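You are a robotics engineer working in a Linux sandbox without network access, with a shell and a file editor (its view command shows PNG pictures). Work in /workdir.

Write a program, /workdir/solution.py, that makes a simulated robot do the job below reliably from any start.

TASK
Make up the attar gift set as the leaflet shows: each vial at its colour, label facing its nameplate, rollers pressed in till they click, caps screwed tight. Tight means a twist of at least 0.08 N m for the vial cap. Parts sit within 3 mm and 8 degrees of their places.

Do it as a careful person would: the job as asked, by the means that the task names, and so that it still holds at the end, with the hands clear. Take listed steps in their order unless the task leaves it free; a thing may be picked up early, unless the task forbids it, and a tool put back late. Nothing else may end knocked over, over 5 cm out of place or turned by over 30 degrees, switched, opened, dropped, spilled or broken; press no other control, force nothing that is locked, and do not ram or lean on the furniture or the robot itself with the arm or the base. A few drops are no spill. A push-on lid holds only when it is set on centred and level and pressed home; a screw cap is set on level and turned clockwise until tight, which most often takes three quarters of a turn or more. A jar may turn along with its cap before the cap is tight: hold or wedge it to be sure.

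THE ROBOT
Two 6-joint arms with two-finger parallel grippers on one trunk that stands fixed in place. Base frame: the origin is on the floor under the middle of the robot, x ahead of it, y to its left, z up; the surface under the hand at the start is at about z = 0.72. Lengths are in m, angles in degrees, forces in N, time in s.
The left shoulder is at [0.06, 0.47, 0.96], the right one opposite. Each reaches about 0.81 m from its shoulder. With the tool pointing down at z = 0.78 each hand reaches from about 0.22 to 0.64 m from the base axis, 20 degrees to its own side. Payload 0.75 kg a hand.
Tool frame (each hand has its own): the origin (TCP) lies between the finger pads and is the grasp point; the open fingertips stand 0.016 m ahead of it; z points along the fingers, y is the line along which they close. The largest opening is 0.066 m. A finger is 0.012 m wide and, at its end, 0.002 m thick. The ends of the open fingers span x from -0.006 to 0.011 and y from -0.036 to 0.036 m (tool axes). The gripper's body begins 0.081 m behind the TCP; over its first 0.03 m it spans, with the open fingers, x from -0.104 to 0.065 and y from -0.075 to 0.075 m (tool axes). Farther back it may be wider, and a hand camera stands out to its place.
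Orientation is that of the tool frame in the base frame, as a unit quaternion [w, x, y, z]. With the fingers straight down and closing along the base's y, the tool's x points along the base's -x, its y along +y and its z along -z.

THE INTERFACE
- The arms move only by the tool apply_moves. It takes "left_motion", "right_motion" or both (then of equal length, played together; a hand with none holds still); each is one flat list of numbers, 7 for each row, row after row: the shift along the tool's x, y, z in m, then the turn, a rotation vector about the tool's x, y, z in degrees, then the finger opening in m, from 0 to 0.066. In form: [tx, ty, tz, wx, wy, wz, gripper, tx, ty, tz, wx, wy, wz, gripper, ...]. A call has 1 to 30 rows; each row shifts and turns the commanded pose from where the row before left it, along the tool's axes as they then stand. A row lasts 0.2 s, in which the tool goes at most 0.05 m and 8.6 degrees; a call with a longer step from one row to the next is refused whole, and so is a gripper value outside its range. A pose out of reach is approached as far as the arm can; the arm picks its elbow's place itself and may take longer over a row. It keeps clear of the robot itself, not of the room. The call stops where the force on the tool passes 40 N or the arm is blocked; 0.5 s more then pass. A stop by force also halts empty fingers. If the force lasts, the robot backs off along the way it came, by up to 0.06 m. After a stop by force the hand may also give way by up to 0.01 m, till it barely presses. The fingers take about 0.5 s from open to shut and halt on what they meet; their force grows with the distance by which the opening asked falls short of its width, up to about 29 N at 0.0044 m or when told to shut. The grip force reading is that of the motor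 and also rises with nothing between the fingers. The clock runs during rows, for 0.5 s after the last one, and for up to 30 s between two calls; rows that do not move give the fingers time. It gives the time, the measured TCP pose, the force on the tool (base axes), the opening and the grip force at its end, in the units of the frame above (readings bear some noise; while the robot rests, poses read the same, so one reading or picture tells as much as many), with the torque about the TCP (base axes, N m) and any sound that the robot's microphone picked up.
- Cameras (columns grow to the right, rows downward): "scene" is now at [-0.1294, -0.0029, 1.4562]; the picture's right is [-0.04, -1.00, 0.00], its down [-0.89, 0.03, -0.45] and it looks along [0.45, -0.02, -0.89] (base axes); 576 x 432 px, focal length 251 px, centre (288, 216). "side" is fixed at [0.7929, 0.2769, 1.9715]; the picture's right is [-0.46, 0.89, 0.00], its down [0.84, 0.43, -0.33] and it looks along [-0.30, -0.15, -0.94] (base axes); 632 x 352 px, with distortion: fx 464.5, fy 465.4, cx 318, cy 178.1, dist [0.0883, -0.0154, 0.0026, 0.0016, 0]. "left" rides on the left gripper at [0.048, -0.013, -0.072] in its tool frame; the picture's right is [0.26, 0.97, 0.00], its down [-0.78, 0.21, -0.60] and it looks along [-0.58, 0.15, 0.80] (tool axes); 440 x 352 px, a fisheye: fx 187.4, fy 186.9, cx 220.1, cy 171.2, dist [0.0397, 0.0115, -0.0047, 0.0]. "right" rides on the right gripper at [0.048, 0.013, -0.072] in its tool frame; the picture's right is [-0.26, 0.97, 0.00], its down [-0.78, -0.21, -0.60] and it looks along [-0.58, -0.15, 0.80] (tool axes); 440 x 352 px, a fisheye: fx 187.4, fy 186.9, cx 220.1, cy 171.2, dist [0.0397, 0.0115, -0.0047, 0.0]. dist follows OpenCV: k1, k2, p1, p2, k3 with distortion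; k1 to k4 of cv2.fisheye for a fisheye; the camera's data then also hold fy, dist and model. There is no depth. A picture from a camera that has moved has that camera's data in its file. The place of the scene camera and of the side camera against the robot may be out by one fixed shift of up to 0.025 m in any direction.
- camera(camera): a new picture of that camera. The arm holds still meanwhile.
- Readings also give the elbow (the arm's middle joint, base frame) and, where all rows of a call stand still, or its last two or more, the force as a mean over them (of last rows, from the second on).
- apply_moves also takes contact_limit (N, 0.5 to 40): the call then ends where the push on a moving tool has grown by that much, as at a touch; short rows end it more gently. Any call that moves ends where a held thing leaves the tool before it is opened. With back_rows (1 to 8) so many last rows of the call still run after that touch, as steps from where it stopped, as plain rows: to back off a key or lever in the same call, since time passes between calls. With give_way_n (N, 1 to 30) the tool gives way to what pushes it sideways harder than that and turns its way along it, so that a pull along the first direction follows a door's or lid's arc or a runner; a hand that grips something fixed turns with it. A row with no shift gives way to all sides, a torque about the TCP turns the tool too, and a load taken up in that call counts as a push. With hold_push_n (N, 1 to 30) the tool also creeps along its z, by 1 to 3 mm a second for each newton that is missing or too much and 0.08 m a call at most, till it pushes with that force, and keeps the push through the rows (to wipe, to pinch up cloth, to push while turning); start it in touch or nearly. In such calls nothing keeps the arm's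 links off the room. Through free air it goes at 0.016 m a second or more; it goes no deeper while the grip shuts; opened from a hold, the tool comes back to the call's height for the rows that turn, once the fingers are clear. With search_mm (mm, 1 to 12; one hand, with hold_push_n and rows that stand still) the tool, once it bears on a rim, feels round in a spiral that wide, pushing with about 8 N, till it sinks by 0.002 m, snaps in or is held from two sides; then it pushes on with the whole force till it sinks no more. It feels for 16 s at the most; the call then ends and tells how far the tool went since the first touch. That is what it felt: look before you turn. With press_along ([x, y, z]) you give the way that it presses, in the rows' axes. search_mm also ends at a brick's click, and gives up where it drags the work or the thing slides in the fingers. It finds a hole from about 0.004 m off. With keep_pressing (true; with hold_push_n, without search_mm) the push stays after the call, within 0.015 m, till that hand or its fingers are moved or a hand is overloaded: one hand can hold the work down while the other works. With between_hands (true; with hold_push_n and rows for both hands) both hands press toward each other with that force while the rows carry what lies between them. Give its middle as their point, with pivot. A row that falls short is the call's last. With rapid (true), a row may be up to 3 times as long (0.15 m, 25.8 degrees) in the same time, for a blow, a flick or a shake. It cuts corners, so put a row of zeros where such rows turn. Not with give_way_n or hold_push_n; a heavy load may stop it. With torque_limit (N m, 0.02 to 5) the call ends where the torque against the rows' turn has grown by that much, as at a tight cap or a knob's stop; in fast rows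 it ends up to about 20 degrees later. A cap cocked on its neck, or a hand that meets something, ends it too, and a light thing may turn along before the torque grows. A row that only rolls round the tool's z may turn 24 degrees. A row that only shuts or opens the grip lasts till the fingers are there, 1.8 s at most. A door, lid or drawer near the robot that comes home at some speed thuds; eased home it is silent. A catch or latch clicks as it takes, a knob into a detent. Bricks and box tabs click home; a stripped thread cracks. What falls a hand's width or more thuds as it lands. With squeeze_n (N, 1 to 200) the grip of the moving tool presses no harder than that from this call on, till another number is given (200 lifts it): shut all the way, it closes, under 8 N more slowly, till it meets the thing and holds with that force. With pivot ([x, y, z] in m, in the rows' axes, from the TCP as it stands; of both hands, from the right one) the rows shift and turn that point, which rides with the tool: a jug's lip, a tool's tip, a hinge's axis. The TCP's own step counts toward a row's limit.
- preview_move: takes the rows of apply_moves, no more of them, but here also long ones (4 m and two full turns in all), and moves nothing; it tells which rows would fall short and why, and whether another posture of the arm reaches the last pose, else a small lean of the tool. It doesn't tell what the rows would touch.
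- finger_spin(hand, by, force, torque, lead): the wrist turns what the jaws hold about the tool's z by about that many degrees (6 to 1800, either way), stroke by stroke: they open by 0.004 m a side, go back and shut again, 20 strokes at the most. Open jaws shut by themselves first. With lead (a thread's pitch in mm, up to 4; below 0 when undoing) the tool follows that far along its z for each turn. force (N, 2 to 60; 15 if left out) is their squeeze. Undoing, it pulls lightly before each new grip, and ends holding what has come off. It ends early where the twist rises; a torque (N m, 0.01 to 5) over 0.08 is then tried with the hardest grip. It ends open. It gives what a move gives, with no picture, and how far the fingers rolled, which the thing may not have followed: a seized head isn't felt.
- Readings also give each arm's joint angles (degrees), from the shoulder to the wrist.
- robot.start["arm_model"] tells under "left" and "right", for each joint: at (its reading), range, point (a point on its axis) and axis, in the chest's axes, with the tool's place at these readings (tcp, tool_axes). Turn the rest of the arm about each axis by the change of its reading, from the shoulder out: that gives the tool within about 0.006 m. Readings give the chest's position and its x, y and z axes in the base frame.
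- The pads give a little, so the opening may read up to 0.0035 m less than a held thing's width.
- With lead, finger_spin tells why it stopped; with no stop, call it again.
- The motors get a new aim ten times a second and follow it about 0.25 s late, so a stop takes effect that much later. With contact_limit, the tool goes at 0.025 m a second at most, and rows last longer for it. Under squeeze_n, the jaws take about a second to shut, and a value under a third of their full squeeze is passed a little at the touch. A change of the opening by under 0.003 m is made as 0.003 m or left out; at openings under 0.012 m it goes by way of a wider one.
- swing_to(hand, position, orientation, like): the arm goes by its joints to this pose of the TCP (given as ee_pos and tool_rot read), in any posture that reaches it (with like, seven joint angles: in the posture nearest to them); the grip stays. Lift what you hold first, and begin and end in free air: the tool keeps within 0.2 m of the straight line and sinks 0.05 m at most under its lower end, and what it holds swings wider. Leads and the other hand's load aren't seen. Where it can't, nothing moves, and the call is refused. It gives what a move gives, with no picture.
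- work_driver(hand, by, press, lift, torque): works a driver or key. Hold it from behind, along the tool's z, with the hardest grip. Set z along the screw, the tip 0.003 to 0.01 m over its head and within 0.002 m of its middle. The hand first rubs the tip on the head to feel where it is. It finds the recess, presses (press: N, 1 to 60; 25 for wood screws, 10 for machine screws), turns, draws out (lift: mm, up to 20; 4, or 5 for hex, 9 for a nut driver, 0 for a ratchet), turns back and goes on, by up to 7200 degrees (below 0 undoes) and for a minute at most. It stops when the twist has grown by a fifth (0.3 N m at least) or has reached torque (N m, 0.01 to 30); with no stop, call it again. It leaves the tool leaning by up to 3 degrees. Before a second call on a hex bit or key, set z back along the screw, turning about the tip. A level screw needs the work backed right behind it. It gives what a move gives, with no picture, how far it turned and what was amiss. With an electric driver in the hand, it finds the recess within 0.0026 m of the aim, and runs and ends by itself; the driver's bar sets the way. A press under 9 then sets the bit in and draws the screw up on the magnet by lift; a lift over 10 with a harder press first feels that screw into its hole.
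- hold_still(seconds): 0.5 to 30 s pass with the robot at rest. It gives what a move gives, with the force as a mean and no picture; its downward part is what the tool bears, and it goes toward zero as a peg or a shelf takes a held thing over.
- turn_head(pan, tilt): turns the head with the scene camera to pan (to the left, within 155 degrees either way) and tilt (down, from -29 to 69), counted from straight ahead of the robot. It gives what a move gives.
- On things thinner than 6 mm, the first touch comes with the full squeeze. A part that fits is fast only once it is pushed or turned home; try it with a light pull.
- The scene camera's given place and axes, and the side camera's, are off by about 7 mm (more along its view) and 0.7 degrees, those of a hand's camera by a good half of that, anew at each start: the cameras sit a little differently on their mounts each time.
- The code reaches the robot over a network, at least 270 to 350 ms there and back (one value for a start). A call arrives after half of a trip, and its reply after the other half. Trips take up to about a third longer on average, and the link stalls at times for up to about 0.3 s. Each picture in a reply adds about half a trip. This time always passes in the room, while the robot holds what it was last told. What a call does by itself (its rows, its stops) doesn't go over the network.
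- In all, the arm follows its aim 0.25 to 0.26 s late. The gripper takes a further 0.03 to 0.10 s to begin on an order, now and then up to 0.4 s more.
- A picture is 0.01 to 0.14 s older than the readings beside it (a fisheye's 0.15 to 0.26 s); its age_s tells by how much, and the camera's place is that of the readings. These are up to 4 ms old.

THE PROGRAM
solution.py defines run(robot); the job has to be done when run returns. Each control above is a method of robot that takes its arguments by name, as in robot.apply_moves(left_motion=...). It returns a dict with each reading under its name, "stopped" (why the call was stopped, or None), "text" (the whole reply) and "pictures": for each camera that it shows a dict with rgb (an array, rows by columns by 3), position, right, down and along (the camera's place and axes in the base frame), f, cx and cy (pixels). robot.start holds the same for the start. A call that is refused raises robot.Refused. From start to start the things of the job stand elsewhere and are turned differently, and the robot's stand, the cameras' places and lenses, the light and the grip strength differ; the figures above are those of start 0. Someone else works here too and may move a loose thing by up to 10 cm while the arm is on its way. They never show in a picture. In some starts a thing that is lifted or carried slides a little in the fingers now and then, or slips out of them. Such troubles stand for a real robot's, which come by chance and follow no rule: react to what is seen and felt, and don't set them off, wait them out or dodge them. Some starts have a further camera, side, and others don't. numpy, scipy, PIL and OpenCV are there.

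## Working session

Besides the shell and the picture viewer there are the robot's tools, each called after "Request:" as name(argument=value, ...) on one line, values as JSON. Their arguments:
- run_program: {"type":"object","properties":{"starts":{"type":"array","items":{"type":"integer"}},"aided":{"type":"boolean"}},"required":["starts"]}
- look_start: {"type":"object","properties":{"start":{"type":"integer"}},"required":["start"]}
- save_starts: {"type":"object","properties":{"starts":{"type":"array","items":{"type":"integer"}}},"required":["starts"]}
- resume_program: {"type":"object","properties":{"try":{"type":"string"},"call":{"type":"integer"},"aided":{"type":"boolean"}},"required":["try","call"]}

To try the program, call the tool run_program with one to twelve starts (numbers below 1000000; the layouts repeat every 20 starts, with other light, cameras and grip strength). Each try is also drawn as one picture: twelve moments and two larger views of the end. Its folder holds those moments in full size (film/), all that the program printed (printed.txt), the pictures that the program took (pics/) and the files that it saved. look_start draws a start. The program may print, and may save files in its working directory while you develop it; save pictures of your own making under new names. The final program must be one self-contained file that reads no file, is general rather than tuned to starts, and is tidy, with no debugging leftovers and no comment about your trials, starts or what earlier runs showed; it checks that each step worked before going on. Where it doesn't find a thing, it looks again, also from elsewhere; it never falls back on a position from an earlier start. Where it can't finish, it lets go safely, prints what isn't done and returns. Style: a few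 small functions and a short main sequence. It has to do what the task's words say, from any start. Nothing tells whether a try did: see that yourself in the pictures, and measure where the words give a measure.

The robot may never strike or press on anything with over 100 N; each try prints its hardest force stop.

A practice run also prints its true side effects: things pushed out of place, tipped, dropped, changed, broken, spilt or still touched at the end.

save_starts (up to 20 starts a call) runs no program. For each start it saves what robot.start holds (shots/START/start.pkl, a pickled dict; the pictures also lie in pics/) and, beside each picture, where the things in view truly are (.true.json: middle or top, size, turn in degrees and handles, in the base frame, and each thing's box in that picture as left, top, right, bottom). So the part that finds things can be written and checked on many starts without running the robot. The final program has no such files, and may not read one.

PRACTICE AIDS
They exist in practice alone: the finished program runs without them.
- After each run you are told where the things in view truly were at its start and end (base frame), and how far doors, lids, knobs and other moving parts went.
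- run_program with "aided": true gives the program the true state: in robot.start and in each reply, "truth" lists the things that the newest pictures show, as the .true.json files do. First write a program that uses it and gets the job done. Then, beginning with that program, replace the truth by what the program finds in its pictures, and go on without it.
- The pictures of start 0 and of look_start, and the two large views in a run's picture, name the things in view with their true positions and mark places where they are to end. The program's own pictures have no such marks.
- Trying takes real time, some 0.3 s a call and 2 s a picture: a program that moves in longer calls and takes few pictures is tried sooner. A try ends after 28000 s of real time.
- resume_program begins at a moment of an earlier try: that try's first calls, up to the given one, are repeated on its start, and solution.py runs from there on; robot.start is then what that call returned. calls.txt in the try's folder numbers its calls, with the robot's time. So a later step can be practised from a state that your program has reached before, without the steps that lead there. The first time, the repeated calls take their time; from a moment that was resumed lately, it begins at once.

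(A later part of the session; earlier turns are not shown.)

```bash
cd /workdir && cat src/f_bench.py src/g_plan.py
```

```text
# ---------------------------------------------------------------- what is where on the table
CELL = 0.002
MAP = np.moveaxis(np.mgrid[0.19:0.72:CELL, -0.46:0.52:CELL, TABLE + 0.01:1:1][..., 0], 0, -1)
RING = lathe((8, 0), (8, 10))[::6]
EMPTY, SEATED, ROLLER_SET, CLICKED, CAP_SET, TIGHT = range(6)


def level_maps(pictures, level):
    """The colours low and high above a level, as most pictures agree on them; black where none shows them."""
    layers = []
    for height, picture in itertools.product((0.01, 0.033), pictures):
        points = MAP + (level + height - MAP[0, 0, 2]) * UP
        sight, at = points - picture.eye, picture.pixels(points)
        distance = np.linalg.norm(sight, axis=2)
        shown = (lookup(picture.free, at) > 0.99) & (distance < 0.45) & (sight[..., 2] < -0.53 * distance)
        layers.append(np.ma.array(lookup(picture.light, at), mask=np.dstack([~shown] * 3)))
    return [np.ma.median(np.ma.array(stack), 0).filled(0).astype(np.float32)
            for stack in (layers[:len(pictures)], layers[len(pictures):])]


def broad(mask, size):
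    """The areas of a mask that are at least so many cells across, small holes aside."""
    closed = cv2.morphologyEx(mask.astype(np.uint8), cv2.MORPH_CLOSE, np.ones((3, 3)))
    return cv2.morphologyEx(closed, cv2.MORPH_OPEN, np.ones((size, size)))


def find_leaflet(colours):
    """The leaflet as an obstacle, from the line of its white foot."""
    far = (MAP[..., 0] > 0.58) & (MAP[..., 1] > -0.38)
    white = broad(colours[..., 0] > max(0.5 + 0.5 * np.percentile(colours[far, 0], 99), 1.27), 5) * far
    _, label, stats, _ = cv2.connectedComponentsWithStats(white)
    if len(stats) < 2 or stats[1:, cv2.CC_STAT_WIDTH].max() < 60:
        return leaflet_block(0.66)
    white = label == 1 + stats[1:, cv2.CC_STAT_WIDTH].argmax()
    columns = np.flatnonzero(white.any(0))
    x, y = MAP[white.argmax(0)[columns], columns, :2].T
    slope, foot = theilslopes(x, y, method="joint")[:2]
    return leaflet_block(foot - 0.005, -np.arctan(slope), (y[-1] / MM - 460, y[0] / MM + 460))


def find_front(colours):
    """The x of the table's front edge."""
    rows = np.median(colours[:70, (MAP[0, :, 1] > -0.05) & (MAP[0, :, 1] < 0.35)], 1)
    return MAP[1 + np.argmax(np.diff(cv2.blur(rows[:, 2] / (rows[:, 0] + 0.1), (1, 3))[:, 0])), 0, 0]


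def find_clutter(odd):
    """Broad flat things, such as the rack, as obstacles."""
    blocks = []
    for contour in cv2.findContours(broad(odd, 15), cv2.RETR_EXTERNAL, cv2.CHAIN_APPROX_SIMPLE)[0]:
        centre, size, angle = cv2.minAreaRect(contour[:, 0, ::-1].astype(np.float32))
        half = np.array(size) * CELL / MM / 2 - 1.5
        if half.max() > 35:
            T = level_pose(*(MAP[0, 0, :2] + np.array(centre) * CELL), angle * DEG, TABLE)
            blocks.append(block(T, (-half[0], half[0]), (-half[1], half[1]), (0, 13)))
    return blocks


def likeness(colours, kind):
    """How much each cell of a map looks like the middle of such a part, from 0 to 1."""
    red, green, blue = np.moveaxis(colours + 0.005, -1, 0)
    if kind is ROLLER:
        around = cv2.morphologyEx(np.where(blue < 0.006, 1, blue), cv2.MORPH_OPEN, np.ones((13, 13)))
        return cv2.GaussianBlur(np.clip(blue - np.maximum(around, 0.75), 0, 0.6) / 0.6, (0, 0), 1.5)
    like = {"cap": (blue < 0.17 * red) & (blue < 0.3 * green) & (green > 0.25 * red) & (red > 0.35), "khus": green > 1.2 * red,
            "rose": (green < 0.42 * red) & (blue > 0.65 * green) & (red > 0.2),
            "jasmine": (blue < 0.45 * green) & (green > 0.45 * red) & (red > 0.3)}[kind.name].astype(np.float32)
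    return 1.3 * (cv2.GaussianBlur(like, (0, 0), 3) - cv2.blur(like, (31, 31)))


def likely_spots(maps, kind, where):
    """The places where a low and a high map suggest such a part, each with its likeness, the likeliest first."""
    like = (likeness(maps[0], kind) + likeness(maps[kind in VIALS], kind)) / 2 * where
    peaks = (like > (0.2 if kind in VIALS else 0.3)) & (like >= cv2.dilate(like, np.ones((9, 9))))
    return sorted(zip(like[peaks], MAP[peaks]), key=lambda pair: -pair[0])


def best_pictures(pictures, spot, count):
    """The nearest pictures that show a spot from above."""
    shown = [p for p in pictures if p.sample(p.free, spot + RING).min() > 0.99 and unit(spot - p.eye)[2] < -0.5]
    return sorted(shown, key=lambda p: np.linalg.norm(p.eye - spot))[:count]


def apart(a, b):
    return np.linalg.norm((a - b)[:2])


def credible(found):
    """The parts that a map's likeness and a fit bear out together, unless something else there is likelier."""
    def yields(like, part, other_like, other):
        if other.kind is ROLLER or apart(part.middle, other.middle) > 0.016:
            return False
        lead = other.score - part.score
        return part.kind is ROLLER or (lead > 0.12 if part.kind is CAP else lead + other_like - like > 0.4)

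    found = [(like, part) for like, part in found if like + part.score > 0.9]
    return [replace(part, score=like + part.score) for like, part in found
            if not any(yields(like, part, *other) for other in found)]


def part_block(part):
    r, length = part.kind.radius / MM + 1, part.kind.length / MM
    return block(part.pose, (-r, r), (-r, r), (-1, length + 1), 0 if part.kind in VIALS else 4)


class Bench:
    """The arms, and where the stand, the loose parts and the obstacles were last seen."""

    def __init__(self, robot):
        self.arms = [Arm(robot, "left"), Arm(robot, "right")]
        self.stand, self.parts, self.room, self.front = None, [], list(UNEXPLORED), 0.2
        self.stage, self.tries, self.turns = (dict.fromkeys(VIALS, first) for first in (EMPTY, 0, 0.0))
        self.sounds, self.approaches = {vial: [] for vial in VIALS}, {vial: [] for vial in VIALS}
        self.mistaken, self.snags, self.rounds = [], [], 0

    def use(self, arm):
        """Gets the other arm out of the way."""
        for other in self.arms:
            if other is not arm:
                park(other)
        return arm

    def nearest(self, point):
        return min(self.arms, key=lambda arm: np.linalg.norm(point - SHOULDER[arm.hand]))

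    def loose(self, kind):
        parts = [part for part in self.parts if part.kind is kind]
        if not parts:
            raise Trouble(f"no loose {kind.name} is in sight")
        return max(parts, key=lambda part: part.score)

    def pocket(self, vial, height=0.0):
        return self.stand @ pose((POCKET_X[vial.name] * MM, 0, height))

    def blocks(self, *without):
        """The obstacles on the table, without the given parts or vials in the stand."""
        blocks = self.room + self.snags + [part_block(part) for part in self.parts if part not in without]
        for vial, stage in self.stage.items():
            if stage != EMPTY and vial not in without:
                blocks += [block(self.pocket(vial), (-13, 13), (-13, 13), (0, 32)),
                           block(self.pocket(vial), (-12, 12), (-12, 12), (20, (45, 59, 72)[stage // 2]), 6)]
        return blocks + ([] if self in without else [block(self.stand, (-88, 88), (-36, 36), (-24, 0))])

    def hiding(self):
        """The seated vials as bodies that hide what is behind them."""
        return [apply(self.pocket(vial), box((-13, 13), (-13, 13), (0, (45, 58, 70)[stage // 2])))
                for vial, stage in self.stage.items() if stage != EMPTY]

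    def off_stand(self, points):
        """How far points lie outside the stand's outline."""
        return clearance(points[..., None, :], [block(self.stand, (-88, 88), (-36, 36), (-999, 999))])

    def on_stand(self, part):
        """Whether a loose part lies on the stand or leans on it."""
        return self.off_stand(apply(part.pose, part.kind.hull)).min() < -0.002

    def maps(self, pictures, level, kind=None):
        """Maps of a level, without the stand where it is in the way or its plate looks like the kind that is sought."""
        bodies = self.hiding()
        if level < STAND_TOP:
            bodies.append(apply(self.stand, box((-89, 89), (-37, 37), (-8, 0))))
        elif kind is not ROLLER:
            x = POCKET_X.get(kind.name, 0)
            bodies.append(apply(self.stand, box((x - 18, x + 18), (-34, -16), (0,))))
        return level_maps([picture.without(bodies) for picture in pictures], level)

    def fits(self, pictures, kind, spot):
        """Fits of a part in all the ways it may be near a spot: on the table, on the stand, against it or in it."""
        pictures, off = [picture.without(self.hiding()) for picture in pictures], self.off_stand(spot)
        parts = [part for level, possible in ((TABLE, off > -0.003), (STAND_TOP, off < 0.012)) if possible
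                 for part in fit_anyhow(pictures, kind, spot, level)]
        if kind in VIALS and (off < 0.035 or best_first(parts)[0].score < 0.45):
            parts += fit_propped(pictures, kind, spot)
            parts += [fit_sunk(pictures, kind, self.pocket(vial)) for vial in VIALS if apart(self.pocket(vial)[:3, 3], spot) < 0.02]
        return best_first(parts)

    def needed(self, kind):
        """How many parts of a kind have to be loose still."""
        if kind in VIALS:
            return int(self.stage[kind] == EMPTY)
        return sum(stage < (ROLLER_SET if kind is ROLLER else CAP_SET) for stage in self.stage.values())

    def note(self, found):
        """Takes note of parts, with doubt where there was a mistake before; surplus ones only where they do no harm."""
        def doubt(part):
            return 0.4 * sum(kind is part.kind and apart(spot, part.middle) < 0.012 for kind, spot in self.mistaken)

        parts, self.parts = self.parts + [replace(part, score=part.score - doubt(part)) for part in credible(found)], []
        for part in best_first(parts):
            gaps = [apart(other.middle, part.middle) for other in self.parts if other.kind is part.kind]
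            harmless = part.kind not in VIALS and not self.on_stand(part)
            if min(gaps, default=1) > 0.01 and (harmless or len(gaps) < self.needed(part.kind)):
                self.parts.append(part)

    def survey(self):
        """Looks the table over; where parts are missing, once more, and then at the stand's top."""
        pictures = []
        for _ in range(2):
            pictures += self.table_pictures()
            self.read_table(pictures)
            sure = [part.kind for part in self.parts if part.score > 1.25 and self.off_stand(part.middle) > 0.03]
            missing = [kind for kind in KINDS if sure.count(kind) < self.needed(kind)]
            if not missing:
                return
        self.search_stand_top(missing)

    def table_pictures(self):
        """Pictures of the whole table by both hand cameras, from other places each time."""
        pictures, shift = [], rot_z(2.4 * self.rounds) @ [0.025 * bool(self.rounds), 0, 0]
        self.rounds += 1
        for arm in self.arms:
            self.use(arm)
            for x, y in ((0.32, 0.36), (0.55, 0.36), (0.55, 0.2), (0.55, 0.04), (0.32, 0.04), (0.32, 0.2)):
                target = np.array([x, y if arm.hand == "left" else -0.85 * y, TABLE]) + shift
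                pictures.append(look_at(arm, target, (0.25,), UNEXPLORED, lambda sight: -3 * sight[2]))
        return pictures

    def read_table(self, pictures):
        def beside(blocks, margin):
            return clearance(MAP[..., None, :], blocks) > margin

        maps = self.maps(pictures, TABLE)
        self.front, self.room, self.parts = find_front(maps[0]), ROBOT + [find_leaflet(maps[0])], []
        table = (MAP[..., 0] > self.front) & beside(self.blocks(), 0.003) & beside(self.room[-1:], 0.018)
        self.room += find_clutter(table & ((maps[0].min(2) < 0.6 * maps[0].max(2)) | (maps[0].min(2) > 1.5)))
        where, found = table & beside(self.room, 0.001) & (MAP[..., 1] > -0.41), []
        for kind in filter(self.needed, KINDS):
            for like, spot in likely_spots(maps, kind, where)[:6]:
                near = best_pictures(pictures, spot, 3)
                found += [(like, best_first(fit_anyhow(near, kind, spot, TABLE))[0])] if near else []
        self.note(found)

    def search_stand_top(self, kinds):
        """Looks from all sides for parts that have fallen onto the stand or against it."""
        middle, pictures, found = self.stand[:3, 3], [], []
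        arm, blocks = self.use(self.nearest(middle)), self.blocks() + [slab(0), block(self.stand, (-95, 95), (-45, 45), (0, 62))]
        for x, y in ((0, 0), (0, -1), (1, 0), (0, 1), (-1, 0)):
            wanted = unit(self.stand[:3, :3] @ (x, y, 1.5))
            pictures.append(look_at(arm, middle, (0.17, 0.2), blocks, lambda sight: -5 * sight @ wanted))
        for kind in kinds:
            where = self.off_stand(MAP) < (0.035 if kind in VIALS else 0.004)
            for like, spot in likely_spots(self.maps(pictures, STAND_TOP, kind), kind, where)[:3]:
                near = best_pictures(pictures, spot + (STAND_TOP - TABLE) * UP, 4) or pictures
                found.append((like, self.fits(near, kind, spot)[0]))
        self.note(found)

    def refit(self, pictures, part):
        """Fits of a part where it was seen and where the pictures suggest it close by, the best first."""
        near = np.linalg.norm((MAP - part.middle)[..., :2], axis=2) < 0.022
        likely = likely_spots(self.maps(pictures, part.level, part.kind), part.kind, near)
        spots = [spot for _, spot in likely[:1] if apart(spot, part.middle) > 0.003] + [part.middle]
        return best_first(fit for spot in spots for fit in self.fits(pictures, part.kind, spot))

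    def inspect(self, part):
        """Looks at a part from close by; returns whether its pose is sure, marked side and all."""
        arm, pictures, wanted, clear = self.use(self.nearest(part.middle)), [], UP, False
        arm.opening = OPEN
        for count in range(1, 7):
            def dislike(sight):
                again = max([sight @ unit(p.eye - part.middle) for p in pictures], default=0)
                hidden = clearance(part.middle + np.outer((0.02, 0.035, 0.05, 0.07), sight), self.blocks(*self.parts)) < 0.008
                return 8 * max(again - 0.85, 0) - 2 * min(sight @ wanted, 0.65 + 0.3 * wanted[2]) + 2 * hidden

            pictures.append(look_at(arm, part.middle, (0.135, 0.165, 0.2), self.blocks() + [slab(0)], dislike))
            if count < 2:
                continue
            best, *others = self.refit(pictures[-3:], part)
            if best.score < 0.4 and count > 2:
                break
            clear = best.score > max([0.45] + [other.score + 0.08 for other in others if not alike(best, other)])
            marks = [sum(mark_seen(p, part.kind, best.pose @ twin) for p in pictures) for twin in part.kind.twins]
            order = np.argsort(marks)[::-1]
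            part.pose, part.level, wanted = best.pose @ part.kind.twins[order[0]], best.level, UP
            known = len(order) == 1 or marks[order[0]] - marks[order[1]] > 0.8
            if not known:
                sides = [(best.pose @ part.kind.twins[k])[:3, :3] @ part.kind.mark_side for k in order[:2]]
                wanted = min(sides, key=lambda side: max(side @ unit(p.eye - part.middle) for p in pictures) - side[2])
            elif part.kind is ROLLER and max(abs(unit(p.eye - part.middle) @ best.pose[:3, 1]) for p in pictures) < 0.5 and count < 4:
                wanted = best.pose[:3, 1] * np.sign(best.pose[:3, 1] @ (SHOULDER[arm.hand] - part.middle))
            elif clear:
                break
        if best.score < 0.45:
            self.mistaken.append((part.kind, part.middle))
            raise Trouble(f"the {part.kind.name} is not where it was seen")
        self.parts = [other for other in self.parts if other is part or apart(other.middle, part.middle) > 0.014]
        return known and clear
# ---------------------------------------------------------------- choosing grasps and places
HOVER = 0.045 * UP


@dataclass(eq=False)
class Grasp:
    """The tool's pose in a thing's frame, the thing's width between the pads and the opening to come with."""
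    pose: np.ndarray
    width: float
    opening: float
    dislike: float


def grasps(point, width, depth, pitches, best_pitch=0, arounds=(0,), rolls=(0, 180), dislike=0.0):
    """Grasps that have a point so deep behind the fingertips; all in mm and degrees."""
    return [Grasp(pose(np.array(point) * MM, rot_z(around * DEG) @ rot_y(np.pi - pitch * DEG) @ rot_z(roll * DEG))
                  @ pose((-2.5 * MM, 0, (depth - 16) * MM)), width * MM, (width + room) * MM,
                  dislike + min(((pitch - best_pitch) / 30) ** 2, 3) + (16 - room) / 2)
            for around in arounds for pitch in pitches for roll in rolls for room in (16, 9)]


GRASPS = {vial: grasps((0, 0, 38), 24, 8, (0, 10, 20, 30, 42, 55, 70, 90, 110, 130), arounds=(0, 90, 180, 270))
          for vial in VIALS}
GRASPS[ROLLER] = (grasps((0, 0, 12.5), 14, 3.8, (50, 55, 65, 75, 90, 105, 120, 140), 65)
                  + grasps((0, 0, 10.5), 21, 3.8, (90,), 90, rolls=(90, 270), dislike=5))
GRASPS[CAP] = (grasps((0, 0, 20), 22.4, 7, (0, 30, 45, 60, 75, 90, 105, 120, 140), 45)
               + grasps((0, 0, 15), 30, 8.5, (90,), 90, rolls=(90, 270), dislike=6))
LEANS = (-24, -16, -8, 0, 8, 16, 24)
STAND_GRASPS = ([grasp for x in (-28, 28) for grasp in grasps((x, 0, -4), 30.5, 7, LEANS, arounds=(90,))]
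                + [grasp for x in (-56, 0, 56) for y in (-24.3, 24.3)
                   for grasp in grasps((x, y, -4), 23.3, 7, LEANS, dislike=3 + abs(x) / 10)])


def beyond(excess, scale):
    return (np.maximum(excess, 0) / scale) ** 2


def pointing(T):
    """The level direction in which a tool points; for one that points straight down, toward its camera."""
    return unit((T[:3, 2] + 0.1 * T[:3, 0]) * [1, 1, 0])


def strain(arm, T, opening, blocks, back=0.0, slant=0.1):
    """How awkward it is to come down to a tool pose, maybe from so far back; infinite where it cannot be done."""
    q = reachable(arm.hand, T) if abs(T[2, 1]) < slant and T[2, 2] < -0.2 else None
    above = None if q is None else reachable(arm.hand, shifted(T, HOVER - back * pointing(T)))
    if above is None:
        return np.inf
    fingers = clearance(apply(T, finger_points(opening)), blocks)
    body = min(clearance(body_points(arm.hand, joints), blocks + [slab(0)]) for joints in (q, above)[:1 + bool(back)])
    if fingers < 0.002 or body < 0.008:
        return np.inf
    return (beyond(60 - q[2] / DEG, 15) + beyond(28 - q[4] / DEG, 10) + (q[3] / DEG / 130) ** 2
            + beyond(abs(q[5]) / DEG - 140, 15) + beyond(0.009 - fingers, 0.004) + beyond(0.025 - body, 0.012))


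def stances(kind, T):
    """The poses that are all the same to a round part."""
    return [T] if kind in VIALS else [T @ level_pose(0, 0, turn * DEG) for turn in range(0, 360, 15)]


def holds(bench, kind, T, blocks, back=0.0, shunned=()):
    """The cost and the thing's pose for each arm and grasp that can hold a part at T; some directions may be shunned."""
    def cost(arm, grasp, stance):
        tool = stance @ grasp.pose
        return (strain(arm, tool, grasp.opening, blocks, back, 0.3 if kind in VIALS else 0.1) + grasp.dislike / 2
                + sum(20 * max(pointing(tool) @ direction - 0.75, 0) for direction in shunned))

    poses = stances(kind, T)
    found = {(arm, grasp): min(((cost(arm, grasp, stance), stance) for stance in poses), key=lambda pair: pair[0])
             for arm in bench.arms for grasp in GRASPS[kind]}
    return {way: hold for way, hold in found.items() if hold[0] < np.inf}


def free_spots(bench, blocks):
    spots = np.mgrid[0.27:0.46:0.06, -0.3:0.36:0.06, TABLE + 0.01:1:1].reshape(3, -1).T
    return spots[(spots[:, 0] > bench.front + 0.045) & (clearance(spots[:, None], blocks) > 0.04)]


def resting_poses(kind, spot, fallen):
    """The poses in which a part may be put down at a spot."""
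    rests = [kind.rests["lying"] @ twin for twin in (kind.twins if kind in VIALS and fallen else [pose()] * (kind not in VIALS))]
    rests += [kind.rests["upright"]] * (kind is not ROLLER)
    return [level_pose(*spot[:2], yaw * DEG, TABLE) @ rest for rest in rests for yaw in range(0, 360, 30)]


@dataclass
class Carry:
    cost: float
    arm: Arm = None
    grasp: Grasp = None
    start: np.ndarray = None
    end: np.ndarray = None
    final: bool = False


def cheapest(ways, T, blocks, limit):
    """Of the given holds, the one that costs least if it has to hold the part at T as well."""
    best = limit, None
    for (arm, grasp), (cost, _) in sorted(ways.items(), key=lambda item: item[1][0]):
        if cost < best[0]:
            cost += grasp.dislike / 2 + strain(arm, T @ grasp.pose, grasp.opening, blocks)
            best = (cost, (arm, grasp)) if cost < best[0] else best
    return best


def plan_carry(bench, part, vial, goal, known):
    """The next carry of a part, if it can be grasped: to its goal, or else to a place for a new grasp."""
    blocks, best, fallen = bench.blocks(part), Carry(45), part.kind in VIALS and part.pose[2, 2] < 0.5
    places = holds(bench, part.kind, goal, bench.blocks(part, vial), 0.055 * (part.kind not in VIALS), bench.approaches[vial])
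    places = {way: hold for way, hold in places.items() if way[1].pose[2, 0] > (-0.4 if part.kind in VIALS else -0.01)}
    for skew in np.array([0, 18, -18, 32, -32]) * DEG:
        picks = holds(bench, part.kind, turned(part.pose, part.middle, skew * UP), blocks)
        if picks:
            break
    for way in picks:
        if known and not skew and way in places and picks[way][0] + places[way][0] < best.cost:
            best = Carry(picks[way][0] + places[way][0], *way, picks[way][1], places[way][1], True)
    raising = {(arm, grasp): (10, None) for arm in bench.arms for grasp in GRASPS[part.kind]
               if fallen and abs(grasp.pose[2, 2] + 0.65) < 0.1}
    for spot in free_spots(bench, blocks):
        detour = 3 + 2 * np.linalg.norm(spot - goal[:3, 3]) + 2 * np.linalg.norm(spot - part.middle)
        for T in resting_poses(part.kind, spot, fallen):
            first, way = cheapest(picks, T, blocks, best.cost - detour)
            second, onward = cheapest({**raising, **places}, T, blocks, best.cost - detour - first)
            if way and onward:
                best = Carry(detour + first + second, *way, picks[way][1], T)
    return best if best.arm else None


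def openness(bench, part, shift, blocks):
    """How well a part would lie for a grasp after a shift: clear of things, near a shoulder and off the table's edge."""
    middle = part.middle + shift
    far = apart(middle, SHOULDER[bench.nearest(middle).hand]) - 0.46
    room = clearance(apply(part.pose, part.kind.hull) + shift, blocks)
    return min(room, 0.025) - 0.5 * max(far, 0) - 3 * max(bench.front + 0.07 - middle[0], 0)


def sweeps(bench, part, shift, blocks):
    """The ways to shift a part with the shut fingertips: cost, arm, first and last pose.

    They go low, or else drag over the rack; from that height they would slide along a roller.
    """
    way, length, found = unit(shift), np.linalg.norm(shift), []
    rear = part.middle + way * ((apply(part.pose, part.kind.hull) - part.middle) @ way).min()
    levels = [(0.005, 0)] + [(0.016, 0.007)] * bool(part.kind is not ROLLER or abs(way @ part.pose[:3, 2]) < 0.75)
    for (height, dip), arm, turn, lean, flip, gap, aside in itertools.product(
            levels, bench.arms, range(0, 360, 30), (0, 20, 40, 60), (0, 1), (0.013, 0.022, 0.032), (0, -0.004, 0.004)):
        tips = rear - gap * way + aside * np.cross(UP, way)
        tips[2] = part.level + height + 0.0055 * np.sin(lean * DEG)
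        first = leaning(tips, heading(way) + turn * DEG, lean * DEG, flip) @ pose((-0.0025, 0, -0.016))
        last = shifted(first, way * (length + 0.5 * gap))
        cost = strain(arm, first, 0, blocks + [part_block(part)]) + 100 * gap + 600 * (abs(aside) + dip)
        if cost < 30:
            found.append((cost + strain(arm, last, 0, blocks), arm, shifted(first, -dip * UP), shifted(last, -dip * UP)))
    return [sweep for sweep in found if sweep[0] < 30]


def plan_sweep(bench, part):
    """The shift that best frees a part which cannot be grasped where it is, and the sweep for it."""
    bench.snags.clear()
    blocks, hull = bench.blocks(part), apply(part.pose, part.kind.hull)
    shifts = [bench.stand[:3, :3] @ rot_z(turn * DEG) @ [length, 0, 0] for turn in range(0, 360, 18) for length in (0.025, 0.05, 0.08)]
    for shift in sorted(shifts, key=lambda shift: 0.04 * np.linalg.norm(shift) - openness(bench, part, shift, blocks)):
        room = [clearance(hull + share * shift, bench.blocks(*bench.parts)) for share in np.linspace(0, 1, 6)]
        found = sweeps(bench, part, shift, blocks) if min(room) > min(room[0], 0) - 0.002 else []
        if found:
            return shift, *min(found, key=lambda sweep: sweep[0])[1:]
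    raise Trouble(f"the {part.kind.name} cannot be reached")


def stand_dislike(bench, T, blocks):
    """How badly a pose of the stand suits both arms' work at its pockets."""
    pockets = apply(T, [(x * MM, 0, 0) for x in POCKET_X.values()])
    left, right = (np.linalg.norm((pockets - SHOULDER[hand])[:, :2], axis=1) for hand in ("left", "right"))
    reach = beyond(np.minimum(left, right).max() - 0.545, 0.012) + beyond(right - 0.57, 0.04).sum() + beyond(left - 0.6, 0.06).sum()
    points = apply(T, STAND_POINTS)
    return reach + beyond(0.03 - clearance(points, blocks), 0.01) + beyond(bench.front + 0.025 - points[:, 0].min(), 0.008)


def stand_grasps(bench):
    """The grasps of the stand, each with what the fingers have to clear: by its walls, or by a vial once it has one."""
    by_vial = [(replace(grasp, pose=inverse(bench.stand) @ bench.pocket(vial, VIAL_FOOT) @ grasp.pose), bench.blocks(vial))
               for vial in VIALS if bench.stage[vial] for grasp in GRASPS[vial]]
    return by_vial or [(grasp, bench.blocks(bench)) for grasp in STAND_GRASPS]


def slides_freely(now, goal, blocks):
    shift, turn = goal[:3, 3] - now[:3, 3], wrap(heading(goal[:, 0]) - heading(now[:, 0]))
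    room = [clearance(apply(shifted(now, share * shift) @ level_pose(0, 0, share * turn), STAND_POINTS), blocks)
            for share in np.linspace(0, 1, 8)]
    return min(room) > min(room[0], 0.006) - 0.001


def plan_stand(bench):
    """A move that brings the stand where the arms can work on it, or None if it is best left where it is."""
    blocks, now = bench.blocks(bench, *VIALS), bench.stand
    picks = {(arm, grasp): grasp.dislike + strain(arm, now @ grasp.pose, grasp.opening, around)
             for arm in bench.arms for grasp, around in stand_grasps(bench)}
    picks = sorted([(cost, way) for way, cost in picks.items() if cost < np.inf], key=lambda pick: pick[0])
    goals = [level_pose(x, y, heading(now[:, 0]) + turn * DEG, STAND_TOP) for x in np.arange(0.28, 0.47, 0.015)
             for y in np.arange(-0.15, 0.16, 0.015) for turn in range(-90, 91, 15)]
    goals = [(stand_dislike(bench, T, blocks) + np.linalg.norm(to_vector(inverse(now) @ T) * [8, 8, 0, 0, 0, 1]), T)
             for T in goals if clearance(apply(T, STAND_POINTS), blocks) > 0.008]
    if any(bench.stage.values()):
        goals = [(dislike + 20 * (not slides_freely(now, T, blocks)), T) for dislike, T in goals
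                 if dislike < 30 and slides_freely(now, T, bench.room)]
    best = Carry(stand_dislike(bench, now, blocks) - 2)
    for dislike, T in sorted(goals, key=lambda goal: goal[0])[:400]:
        for cost, (arm, grasp) in picks:
            if dislike + cost < best.cost:
                total = dislike + cost + strain(arm, T @ grasp.pose, grasp.opening, blocks)
                best = Carry(total, arm, grasp, now, T, True) if total < best.cost else best
    return best if best.arm else None
```

```bash
cd /workdir && cat src/h_hands.py src/i_steps.py src/z_main.py
```

```text
# ---------------------------------------------------------------- taking, carrying and setting down
PADS = np.array([0.0025, 0, 0.01])
SQUEEZE, INSIDE = 25, 0.0028


def move(arm, T, stride=0.012, touching=False):
    if not arm.line(T, stride, touching):
        raise Trouble("the hand was stopped or lost what it held")


def come_above(bench, arm, T):
    travel(bench.use(arm), shifted(T, HOVER), bench.blocks() + [slab(0)])


def lower(arm, T):
    """Comes down to a pose where it may touch something, lining up just above it; returns whether the way was free."""
    above = shifted(T, 0.004 * UP)
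    move(arm, above)
    arm.settle(above, PADS, level=0.8 * MM, height=0.8 * MM, tries=8)
    if arm.blocked(above):
        return False
    move(arm, T, touching=True)
    return True


def clasp(bench, arm, part, T, grasp):
    """Comes down to a grasp of a part whose pose is T, and grips; a grasp that fails is not tried again."""
    snag = block(T @ grasp.pose, (2, 3), np.array([-0.5, 0.5]) * grasp.opening / MM, (15, 16))
    if not lower(arm, T @ grasp.pose):
        bench.snags.append(snag)
        raise Trouble(f"something is in the fingers' way beside the {part.kind.name}")
    arm.grip(0, SQUEEZE)
    if abs(arm.gap - grasp.width) > 0.004:
        bench.snags.append(snag)
        bench.mistaken.append((part.kind, part.middle))
        let_go(arm)
        raise Trouble(f"the fingers missed the {part.kind.name}")
    bench.snags.clear()


def take(bench, arm, part, T, grasp):
    """Takes a part whose pose is T from the hand's place above it, and lifts it."""
    clasp(bench, arm, part, T, grasp)
    along_pads = to_vector(inverse(arm.tool @ pose(PADS)) @ T @ grasp.pose @ pose(PADS)) * [1, 0, 1, 0, 1, 0]
    arm.part, arm.held = part, pose(PADS) @ from_vector(along_pads) @ inverse(grasp.pose @ pose(PADS))
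    move(arm, shifted(arm.tool, 0.8 * HOVER))


def let_go(arm):
    """Eases the grip, so that a part can settle between the fingers, then opens and rises."""
    width = arm.gap
    for room in (0.004, 0.013):
        arm.grip(min(width + room, OPEN))
    arm.part = None
    arm.line(shifted(arm.tool, HOVER))


def set_down(bench, arm, T, blocks):
    tool = T @ inverse(arm.held)
    travel(arm, shifted(tool, 0.8 * HOVER), blocks + [slab(0)])
    lower(arm, shifted(tool, -0.5 * MM * UP))
    let_go(arm)


def find_in_hand(arm, picture, pieces, rise, tilt):
    """Renews the pose of the upright held part from the hand's picture; it may be off by so many mm and degrees.

    Where its height is not well known, it may also have slid down in the fingers.
    """
    frame = pose(apply(arm.tool, PADS), rot_z(heading(arm.tool[:, 1]) - np.pi / 2))
    within = inverse(frame) @ arm.tool @ arm.held
    pieces = [(apply(within, corners), step, solid) for corners, step, solid in pieces]
    fits = [fit_outline([picture], pieces, shifted(frame, -slide * MM * UP), (1.5, 0.3, rise, 0.5, tilt, 0.7), (5, 3, 2, 2))
            for slide in ((0, 2, 4, 6, 8) if rise > 0.5 else (0,))]
    fit = max(fits, key=lambda fit: fit.score - 0.035 * abs(fit.pose[2, 3] - frame[2, 3]) / MM)
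    if fit.score < 0.4:
        raise Trouble(f"the {arm.part.kind.name} has shifted in the fingers")
    arm.held = inverse(arm.tool) @ fit.pose @ within


def pick_up(bench, part, carry):
    """Looks once more from above the part, and takes it. That slanted look is not trusted along the part's axis."""
    arm, grasp = carry.arm, carry.grasp
    arm.opening = grasp.opening
    come_above(bench, arm, carry.start @ grasp.pose)
    base = pose((*part.middle[:2], part.level))
    again = fit_resting([arm.look()], part.kind, inverse(base) @ part.pose, base, 4)
    if again.score < 0.25:
        raise Trouble(f"the {part.kind.name} has been moved")
    bench.parts.remove(part)
    lengthwise = pose((0, 0, (part.middle - again.middle) @ part.pose[:3, 2]))
    take(bench, arm, part, again.pose @ lengthwise @ inverse(part.pose) @ carry.start, grasp)


def sweep_free(bench, part):
    """Shifts a part that cannot be grasped where it lies, with the shut fingertips."""
    shift, arm, first, last = plan_sweep(bench, part)
    arm.opening = 0
    come_above(bench, arm, first)
    if lower(arm, first):
        move(arm, last, 0.005, touching=True)
        part.pose = shifted(part.pose, shift)
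    move(arm, shifted(arm.tool, HOVER))


def fetch(bench, kind, vial, height):
    """Takes a loose part so that it can go to a height over the vial's pocket, setting it down on the way if need be.

    Returns the arm and the part's pose at that goal, turned to suit the grasp.
    """
    part = bench.loose(kind)
    for _ in range(7):
        known = bench.inspect(part)
        carry = plan_carry(bench, part, vial, bench.pocket(vial, height), known)
        if carry is None:
            sweep_free(bench, part)
            continue
        pick_up(bench, part, carry)
        if carry.final:
            bench.approaches[vial].append(pointing(carry.end @ carry.grasp.pose))
            return carry.arm, carry.end
        set_down(bench, carry.arm, carry.end, bench.blocks())
        part.pose, part.level = carry.end, TABLE
        bench.parts.append(part)
    raise Trouble(f"the {kind.name} could not be grasped the right way")


def tilt_in(arm, rim, corner):
    """Brings the held vial into its pocket corner first; returns whether it got in.

    rim is the vial's pose with its bottom level with the opening. The corner is dipped in, slid against
    the pocket's corner and led down along it; then the vial comes upright.
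    """
    pivot, tip = apply(rim, corner), apply(arm.held, corner)
    out = unit(pivot - rim[:3, 3])
    tilted = turned(rim, pivot, np.cross(UP, out) * 12 * DEG) @ inverse(arm.held)

    def depth():
        return pivot[2] - apply(arm.tool, tip)[2]

    def go(T, aside, down):
        there = apply(arm.tool, tip) + aside * out - down * UP
        move(arm, shifted(T, there - apply(T, tip)), 0.004, touching=True)

    start = shifted(tilted, 0.004 * UP - 0.003 * out)
    move(arm, start)
    arm.settle(start, tip, level=0.6 * MM, tries=10)
    go(tilted, 0, 0.0045 - depth())
    for _ in range(2):
        go(tilted, 0.007, 0.001)
        go(tilted, 0, 0.011 - depth())
        if depth() > 0.0077:
            go(rim @ inverse(arm.held), 0, 0.0175 - depth())
            break
    return depth() > 0.012


def dip_in(arm, rim):
    """Lowers the held roller's stem straight into the neck; returns how deep it got.

    The way down is rehearsed above the rim until the arm repeats it without a miss.
    """
    def depth():
        return rim[2, 3] - apply(arm.tool, tip)[2]

    tip, T = arm.held[:3, 3], shifted(rim, 0.004 * UP) @ inverse(arm.held)
    out = unit((rim[:3, 3] - SHOULDER[arm.hand]) * [1, 1, 0])
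    aside = 0.004 * (out + np.cross(UP, out))
    move(arm, shifted(T, 0.006 * UP))
    for _ in range(6):
        if not arm.glide(0.036 * UP + aside + arm.miss(T, tip)[:3], -aside - 0.01 * UP, -0.026 * UP):
            raise Trouble("the hand was stopped or lost what it held")
        if np.hypot(*arm.miss(T, tip)[:2]) < 0.35 * MM and abs(arm.miss(T, tip)[2]) < 0.002:
            break
    arm.glide((depth() - 0.0055) * UP)
    if 0.001 < depth() < INSIDE:
        arm.glide(-0.004 * UP)
    return depth()


def slip_over(arm, rim):
    """Lowers the held cap over the roller, whose ball guides it; returns whether it got down."""
    for height in (0.0155, 0.009, 0.004, -0.001):
        T = shifted(rim, height * UP) @ inverse(arm.held)
        move(arm, T, 0.006, touching=height < 0.015)
        if height > 0.015:
            arm.settle(T, arm.held[:3, 3], level=0.5 * MM, tries=10)
    return (arm.tool @ arm.held)[2, 3] - rim[2, 3] < 0.004
# ---------------------------------------------------------------- the steps of the job
STROKE, TWIST, BEARING, PITCH = 150 * DEG, 0.1, 7, 0.002
ROLLER_LOOSE, ROLLER_HOME, CAP_LOOSE = NECK_TOP - 0.007, NECK_TOP - 0.008, NECK_TOP - 0.007
AIMS = ((-0.9, 0), (-0.9, 0), (-2, 0), (0.2, 0), (-1.2, 1.3), (-1.2, -1.3), (-3.1, 0), (1.2, 0))


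def fit_stand(bench, arm, picture):
    """Renews the stand's pose from a near picture; it may have been pushed by a centimetre."""
    def fit_from(x, y):
        shift = bench.stand[:3, :3] @ (x * MM, y * MM, 0)
        return fit_outline([picture], pieces, shifted(bench.stand, shift), (4, 4, 0.5, 0.3, 0.3, 3), (5, 3, 2, 2),
                           hiding + [body + shift for body in bench.hiding()])

    pieces = STAND_FACE + [POCKETS[vial.name] for vial in VIALS if bench.stage[vial] == EMPTY]
    hiding = [apply(part.pose, part.kind.hull) for part in bench.parts if part.level > TABLE]
    hiding += [apply(arm.tool @ arm.held, 1.15 * arm.part.kind.hull), *arm.fingers] if arm.part else []
    for steps in ((0, -5, 5), (0, -5, 5, -10, 10, -15, 15)):
        fit = max((fit_from(x, y) for x in steps for y in steps),
                  key=lambda fit: fit.count * fit.score - 0.5 * apart(fit.pose[:, 3], bench.stand[:, 3]) / MM)
        if fit.score > 0.8:
            break
    if fit.score < 0.6 or fit.count < 30:
        raise Trouble("the stand is not where it was seen")
    bench.stand = level_pose(*fit.pose[:2, 3], heading(fit.pose[:, 0]), STAND_TOP)


def look_at_stand(bench, arm):
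    picture = look_at(bench.use(arm), bench.stand[:3, 3], (0.17, 0.2, 0.24), bench.blocks() + [slab(0)], lambda sight: -2 * sight[2])
    fit_stand(bench, arm, picture)


def place_stand(bench):
    """Brings the stand to where the hands reach straight down to its pockets; with vials in it, it is slid."""
    carry = None if any(map(bench.on_stand, bench.parts)) else plan_stand(bench)
    if carry is None:
        return
    arm, grasp = carry.arm, carry.grasp
    look_at_stand(bench, arm)
    arm.opening = min(grasp.opening, grasp.width + 0.013)
    come_above(bench, arm, bench.stand @ grasp.pose)
    fit_stand(bench, arm, arm.look())
    stand, bench.stand = Part(STAND_KIND, bench.stand), carry.end
    if any(bench.stage.values()):
        clasp(bench, arm, stand, stand.pose, grasp)
        move(arm, carry.end @ grasp.pose, 0.008, touching=True)
        let_go(arm)
    else:
        take(bench, arm, stand, stand.pose, grasp)
        set_down(bench, arm, carry.end, bench.blocks(bench))
    look_at_stand(bench, arm)


def is_seated(bench, part):
    """Whether a vial that was lost has dropped into its own pocket, the right way round."""
    def near(angle):
        gap = to_vector(inverse(bench.pocket(part.kind, VIAL_FOOT)) @ part.pose)
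        return np.linalg.norm(gap[:3]) < 0.004 and np.linalg.norm(gap[3:]) < angle

    return near(np.inf) and bench.inspect(part) and near(8 * DEG)


def seat_vial(bench, vial):
    if is_seated(bench, bench.loose(vial)):
        return bench.parts.remove(bench.loose(vial))
    arm, _ = fetch(bench, vial, vial, -0.003)
    for _ in range(6):
        travel(arm, bench.pocket(vial, 0.024) @ inverse(arm.held), bench.blocks() + [slab(0)])
        picture = arm.look()
        find_in_hand(arm, picture, vial.pieces + [(ring + 0.06 * UP, step, False) for ring, step, _ in NECK], 1.5, 3)
        fit_stand(bench, arm, picture)
        corner = np.sign(apply(inverse(bench.pocket(vial)), SHOULDER[arm.hand])) * [0.012, 0.012, 0]
        if tilt_in(arm, bench.pocket(vial), corner):
            return let_go(arm)
        move(arm, shifted(arm.tool, 0.025 * UP))
    raise Trouble(f"the {vial.name} vial does not go into its pocket")


def find_on_axis(picture, pieces, T, spread):
    """Finds an upright round thing at T's height, within some mm of T; returns its pose and the fit's score."""
    starts = [shifted(T, np.array([x, y, 0]) * spread * MM) for x in (0, -1, 1) for y in (0, -1, 1)]
    fits = [fit_outline([picture], pieces, start, (spread, spread, 0.2, 0.1, 0.1, 0.1), (4, 3, 2, 2)) for start in starts]
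    fit = max(fits, key=lambda fit: fit.score - 0.03 * np.linalg.norm((fit.pose - T)[:2, 3]) / MM)
    return shifted(T, (fit.pose - T)[:3, 3] * [1, 1, 0]), fit.score


def aims(arm, goal):
    """The offsets for try after try: mostly toward the shoulder, for a part that meets the rim slides away from it."""
    outward = rot_z(heading(goal[:3, 3] - SHOULDER[arm.hand]))
    return [outward @ (out * MM, aside * MM, 0) for out, aside in AIMS]


def sight_neck(bench, arm, vial, goal, rise, offset):
    """Stops short of the neck with the held part, finds both in one picture and comes above the neck.

    Returns the part's pose on the rim, with the offset added.
    """
    kind, tool = arm.part.kind, shifted(goal, 0.028 * UP) @ inverse(arm.held)
    ahead, eye = pointing(tool), apply(tool, arm.mount[:3, 3]) - goal[:3, 3]
    brim = kind.radius * ahead + (0.024 + kind.length) * UP
    hidden = (eye + (brim - eye) * eye[2] / (eye - brim)[2]) @ ahead
    travel(arm, shifted(tool, -max(3 * kind.radius + 0.024, hidden + 0.01) * ahead), bench.blocks() + [slab(0)])
    picture = arm.look()
    top, pieces, height = (ROLLER_TOP, NECK, NECK_TOP) if kind is ROLLER else (CAP_TOP, ROLLER_TOP, ROLLER_HOME)
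    find_in_hand(arm, picture, top, rise, 1.2)
    fit_stand(bench, arm, picture)
    neck, score = find_on_axis(picture, pieces, bench.pocket(vial, height), 1.5)
    if score < 0.5:
        raise Trouble(f"the {vial.name} vial's neck is not where it should be")
    rim = pose(np.r_[neck[:2, 3], STAND_TOP + NECK_TOP] + offset, goal[:3, :3])
    move(arm, shifted(rim, 0.022 * UP) @ inverse(arm.held))
    return rim


def set_roller(bench, vial):
    """Sets a roller loosely into the neck. It first touches the rim on purpose, to feel how high that is."""
    arm, goal = fetch(bench, ROLLER, vial, NECK_TOP - 0.004)
    on_rim = -0.005 * (goal @ inverse(arm.held))[:3, 1]
    for count, offset in enumerate([on_rim] + aims(arm, goal)):
        depth = dip_in(arm, sight_neck(bench, arm, vial, goal, 0.2 if count else 0.6, offset))
        if count and depth > INSIDE:
            return let_go(arm)
        arm.held = inverse(arm.tool) @ shifted(arm.tool @ arm.held, (min(depth, 0.0005) if count else depth) * UP)
        move(arm, shifted(arm.tool, 0.025 * UP))
    raise Trouble(f"the roller does not find the {vial.name} vial's neck")


def set_cap(bench, vial):
    arm, goal = fetch(bench, CAP, vial, NECK_TOP - 0.004)
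    for offset in aims(arm, goal)[:6]:
        if slip_over(arm, sight_neck(bench, arm, vial, goal, 1.5, offset)):
            return let_go(arm)
        move(arm, shifted(arm.tool, 0.025 * UP))
    raise Trouble(f"the cap does not go over the {vial.name} vial's roller")


def come_upright(bench, vial, height, opening, rolls):
    """Brings the better arm straight above the vial; returns it and its pose with the fingertips so high over the rim."""
    above, options = leaning(bench.pocket(vial, NECK_TOP + height + 0.016)[:3, 3], 0, 0), []
    for arm, roll in itertools.product(bench.arms, rolls):
        q = solve_joints(arm.hand, above)
        if q is not None:
            T = forward(arm.hand, np.r_[q[:5], roll * DEG])
            options.append((strain(arm, T, opening, bench.blocks(vial)), arm, T))
    cost, arm, T = min(options, key=lambda option: option[0], default=(np.inf, None, None))
    if cost == np.inf:
        raise Trouble(f"the {vial.name} vial is out of reach")
    arm.opening = opening
    come_above(bench, arm, T)
    return arm, T


def over(T, thing, x=0.0):
    """The tool pose T shifted on its level, so that an upright thing lies at that x of the tool."""
    return shifted(T, (thing[:3, 3] - apply(T, (x, 0, 0))) * [1, 1, 0])


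def right_up(bench, vial):
    """Stands up what leans on the neck, by nearly closing the fingers round it from several sides."""
    for roll in (-45, 45, -45):
        arm, T = come_upright(bench, vial, 0.003, 0.05, [roll])
        lower(arm, over(T, bench.pocket(vial), PADS[0]))
        for opening in (0.024, 0.017, 0.05):
            arm.grip(opening, 5)
        move(arm, shifted(T, HOVER))


def press_roller(bench, vial):
    """Presses on the roller's ball with nearly shut fingertips until it clicks."""
    def clicked():
        return any("snap" in sound for sound in bench.sounds[vial])

    for _ in range(3):
        arm, T = come_upright(bench, vial, 0.0135, 0.004, (0, -45, 45, -90, 90))
        picture = arm.look()
        fit_stand(bench, arm, picture)
        roller, score = find_on_axis(picture, ROLLER_TOP, bench.pocket(vial, ROLLER_LOOSE), 1.5)
        ball = np.median(picture.sample(picture.light, apply(roller, lathe((1, 17), (2.5, 17)))), 0)
        if score > 0.55 and ball.min() > 0.39 * ball.max():
            lower(arm, over(T, roller, PADS[0]))
            for _ in range(10):
                if clicked() or not arm.push(5) or arm.load > 35:
                    break
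            arm.line(shifted(T, HOVER))
            if clicked():
                return
        elif score > 0.55:
            break
        right_up(bench, vial)
    bench.stage[vial] = SEATED
    raise Trouble(f"no roller clicks into the {vial.name} vial")


def turn_cap(bench, arm, vial, stroke):
    """One stroke, bearing down so that the stand does not turn along; returns how far the cap went."""
    arm.grip(0)
    if abs(arm.gap - 2 * CAP.radius) > 0.003:
        let_go(arm)
        bench.stage[vial] = CLICKED
        raise Trouble(f"no cap stands on the {vial.name} vial")
    move(arm, shifted(arm.tool, -0.002 * UP), touching=True)
    arm.push(BEARING)
    angle = arm.twist(stroke, TWIST if stroke > 0 else 3 * TWIST)
    arm.relax()
    arm.grip(0.036)
    return angle


def screw_cap(bench, vial):
    """Screws the cap down until the twist stops two strokes in a row at the same place.

    A cap that binds within three quarters of a turn is cocked, and is turned back.
    """
    arm, T = come_upright(bench, vial, 0.004, 0.036, [-STROKE / 2 / DEG])
    stopped = bound = False
    for _ in range(12):
        picture, sunk = arm.look(), min(bench.turns[vial] * PITCH, 0.005)
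        fit_stand(bench, arm, picture)
        cap, score = find_on_axis(picture, CAP_TOP, bench.pocket(vial, CAP_LOOSE - sunk), 1.5)
        T = over(T, cap if score > 0.55 else bench.pocket(vial), 0.7 * MM)
        move(arm, T)
        arm.settle(T, PADS, level=0.7 * MM, tries=6)
        angle = turn_cap(bench, arm, vial, -STROKE / 2 if bound else STROKE)
        bench.turns[vial] += angle / (2 * np.pi)
        stopped, bound = not bound and angle < STROKE - 4 * DEG, not bound and stopped and angle < 45 * DEG
        if bound and bench.turns[vial] > 0.75:
            return move(arm, shifted(arm.tool, HOVER))
        move(arm, T)
    raise Trouble(f"the {vial.name} vial's cap does not get tight")


def put_away(bench, arm):
    """Puts what the hand holds on the nearest free place."""
    kind, T = arm.part.kind, arm.tool @ arm.held
    if kind is STAND_KIND:
        return set_down(bench, arm, level_pose(*T[:2, 3], heading(T[:, 0]), STAND_TOP), bench.room)
    ways, blocks = {(arm, Grasp(inverse(arm.held), arm.gap, arm.gap + 0.013, 0)): (0, None)}, bench.blocks()
    places = [place for spot in free_spots(bench, blocks) for place in resting_poses(kind, spot, True)]
    costs = [cheapest(ways, place, blocks, 100)[0] + 5 * apart(place[:, 3], T[:, 3]) - 5 * place[2, 2] * (kind in VIALS)
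             for place in places]
    set_down(bench, arm, places[np.argmin(costs)], blocks)


def free_hands(bench):
    """Lifts the hands and puts what they still hold on the table."""
    for arm in bench.arms:
        if not arm.part and arm.opening < arm.gap - 0.002:
            arm.relax()
            let_go(arm)
        raised = shifted(arm.tool, 0.03 * UP)
        if raised[2, 3] < TABLE + 0.14 and reachable(arm.hand, raised) is not None:
            arm.line(raised)
        if arm.part and arm.gap > 0.006:
            put_away(bench, arm)
        arm.part = None


def look_around(bench):
    for arm in bench.arms:
        arm.opening = OPEN
    bench.stand = find_stand(bench.use(bench.arms[0]))
    look_at_stand(bench, bench.arms[0])
    bench.survey()


def may_be_in_place(bench, vial):
    """Whether a roller or cap that gave trouble may be on the vial after all: it was lost there, or it cannot be found."""
    lost_there = any(arm.part and arm.gap < 0.006 and apart((arm.tool @ arm.held)[:, 3], bench.pocket(vial)[:, 3]) < 0.015
                     for arm in bench.arms)
    return bench.stage[vial] in (SEATED, CLICKED) and (lost_there or bench.tries[vial] % 3 == 0)


def next_step(bench):
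    """Does what comes next: the vials first, then the rollers, then the caps.

    A vial that gave trouble waits its turn, unless it lies in the others' way. Pressing and screwing find out
    for themselves whether their part is there.
    """
    in_the_way = [part.kind for part in bench.parts if bench.on_stand(part)]
    vial = min(VIALS, key=lambda vial: ((bench.stage[vial] + 1) // 2, vial not in in_the_way, bench.tries[vial]))
    stage = bench.stage[vial]
    bench.tries[vial] += 1
    for arm in bench.arms:
        arm.sounds = bench.sounds[vial]
    try:
        (seat_vial, set_roller, press_roller, set_cap, screw_cap)[stage](bench, vial)
    except Trouble:
        if bench.stage[vial] == stage and may_be_in_place(bench, vial):
            bench.stage[vial] += 1
        raise
    bench.stage[vial], bench.tries[vial], bench.approaches[vial] = stage + 1, 0, []
# ---------------------------------------------------------------- the main sequence
ATTEMPTS = 25
MISSING = ("is not in the stand", "has no roller", "has a loose roller", "has no cap", "has a loose cap")


def make_up_set(bench):
    """Works from whatever state the table is in to the finished set."""
    free_hands(bench)
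    if bench.stand is None:
        bench.stand = calibrate(bench.arms)
    look_around(bench)
    place_stand(bench)
    while min(bench.stage.values()) < TIGHT:
        next_step(bench)


def withdraw(bench):
    free_hands(bench)
    for arm in bench.arms:
        park(arm)


def persist(robot, bench, task, attempts):
    for _ in range(attempts):
        try:
            return task(bench)
        except (Trouble, robot.Refused, ValueError, IndexError, cv2.error) as trouble:
            print(f"Setback: {trouble}.")


def run(robot):
    bench = Bench(robot)
    persist(robot, bench, make_up_set, ATTEMPTS)
    persist(robot, bench, withdraw, 3)
    for vial, stage in bench.stage.items():
        print(f"The {vial.name} vial is finished." if stage == TIGHT else f"Not done: the {vial.name} vial {MISSING[stage]}.")
```

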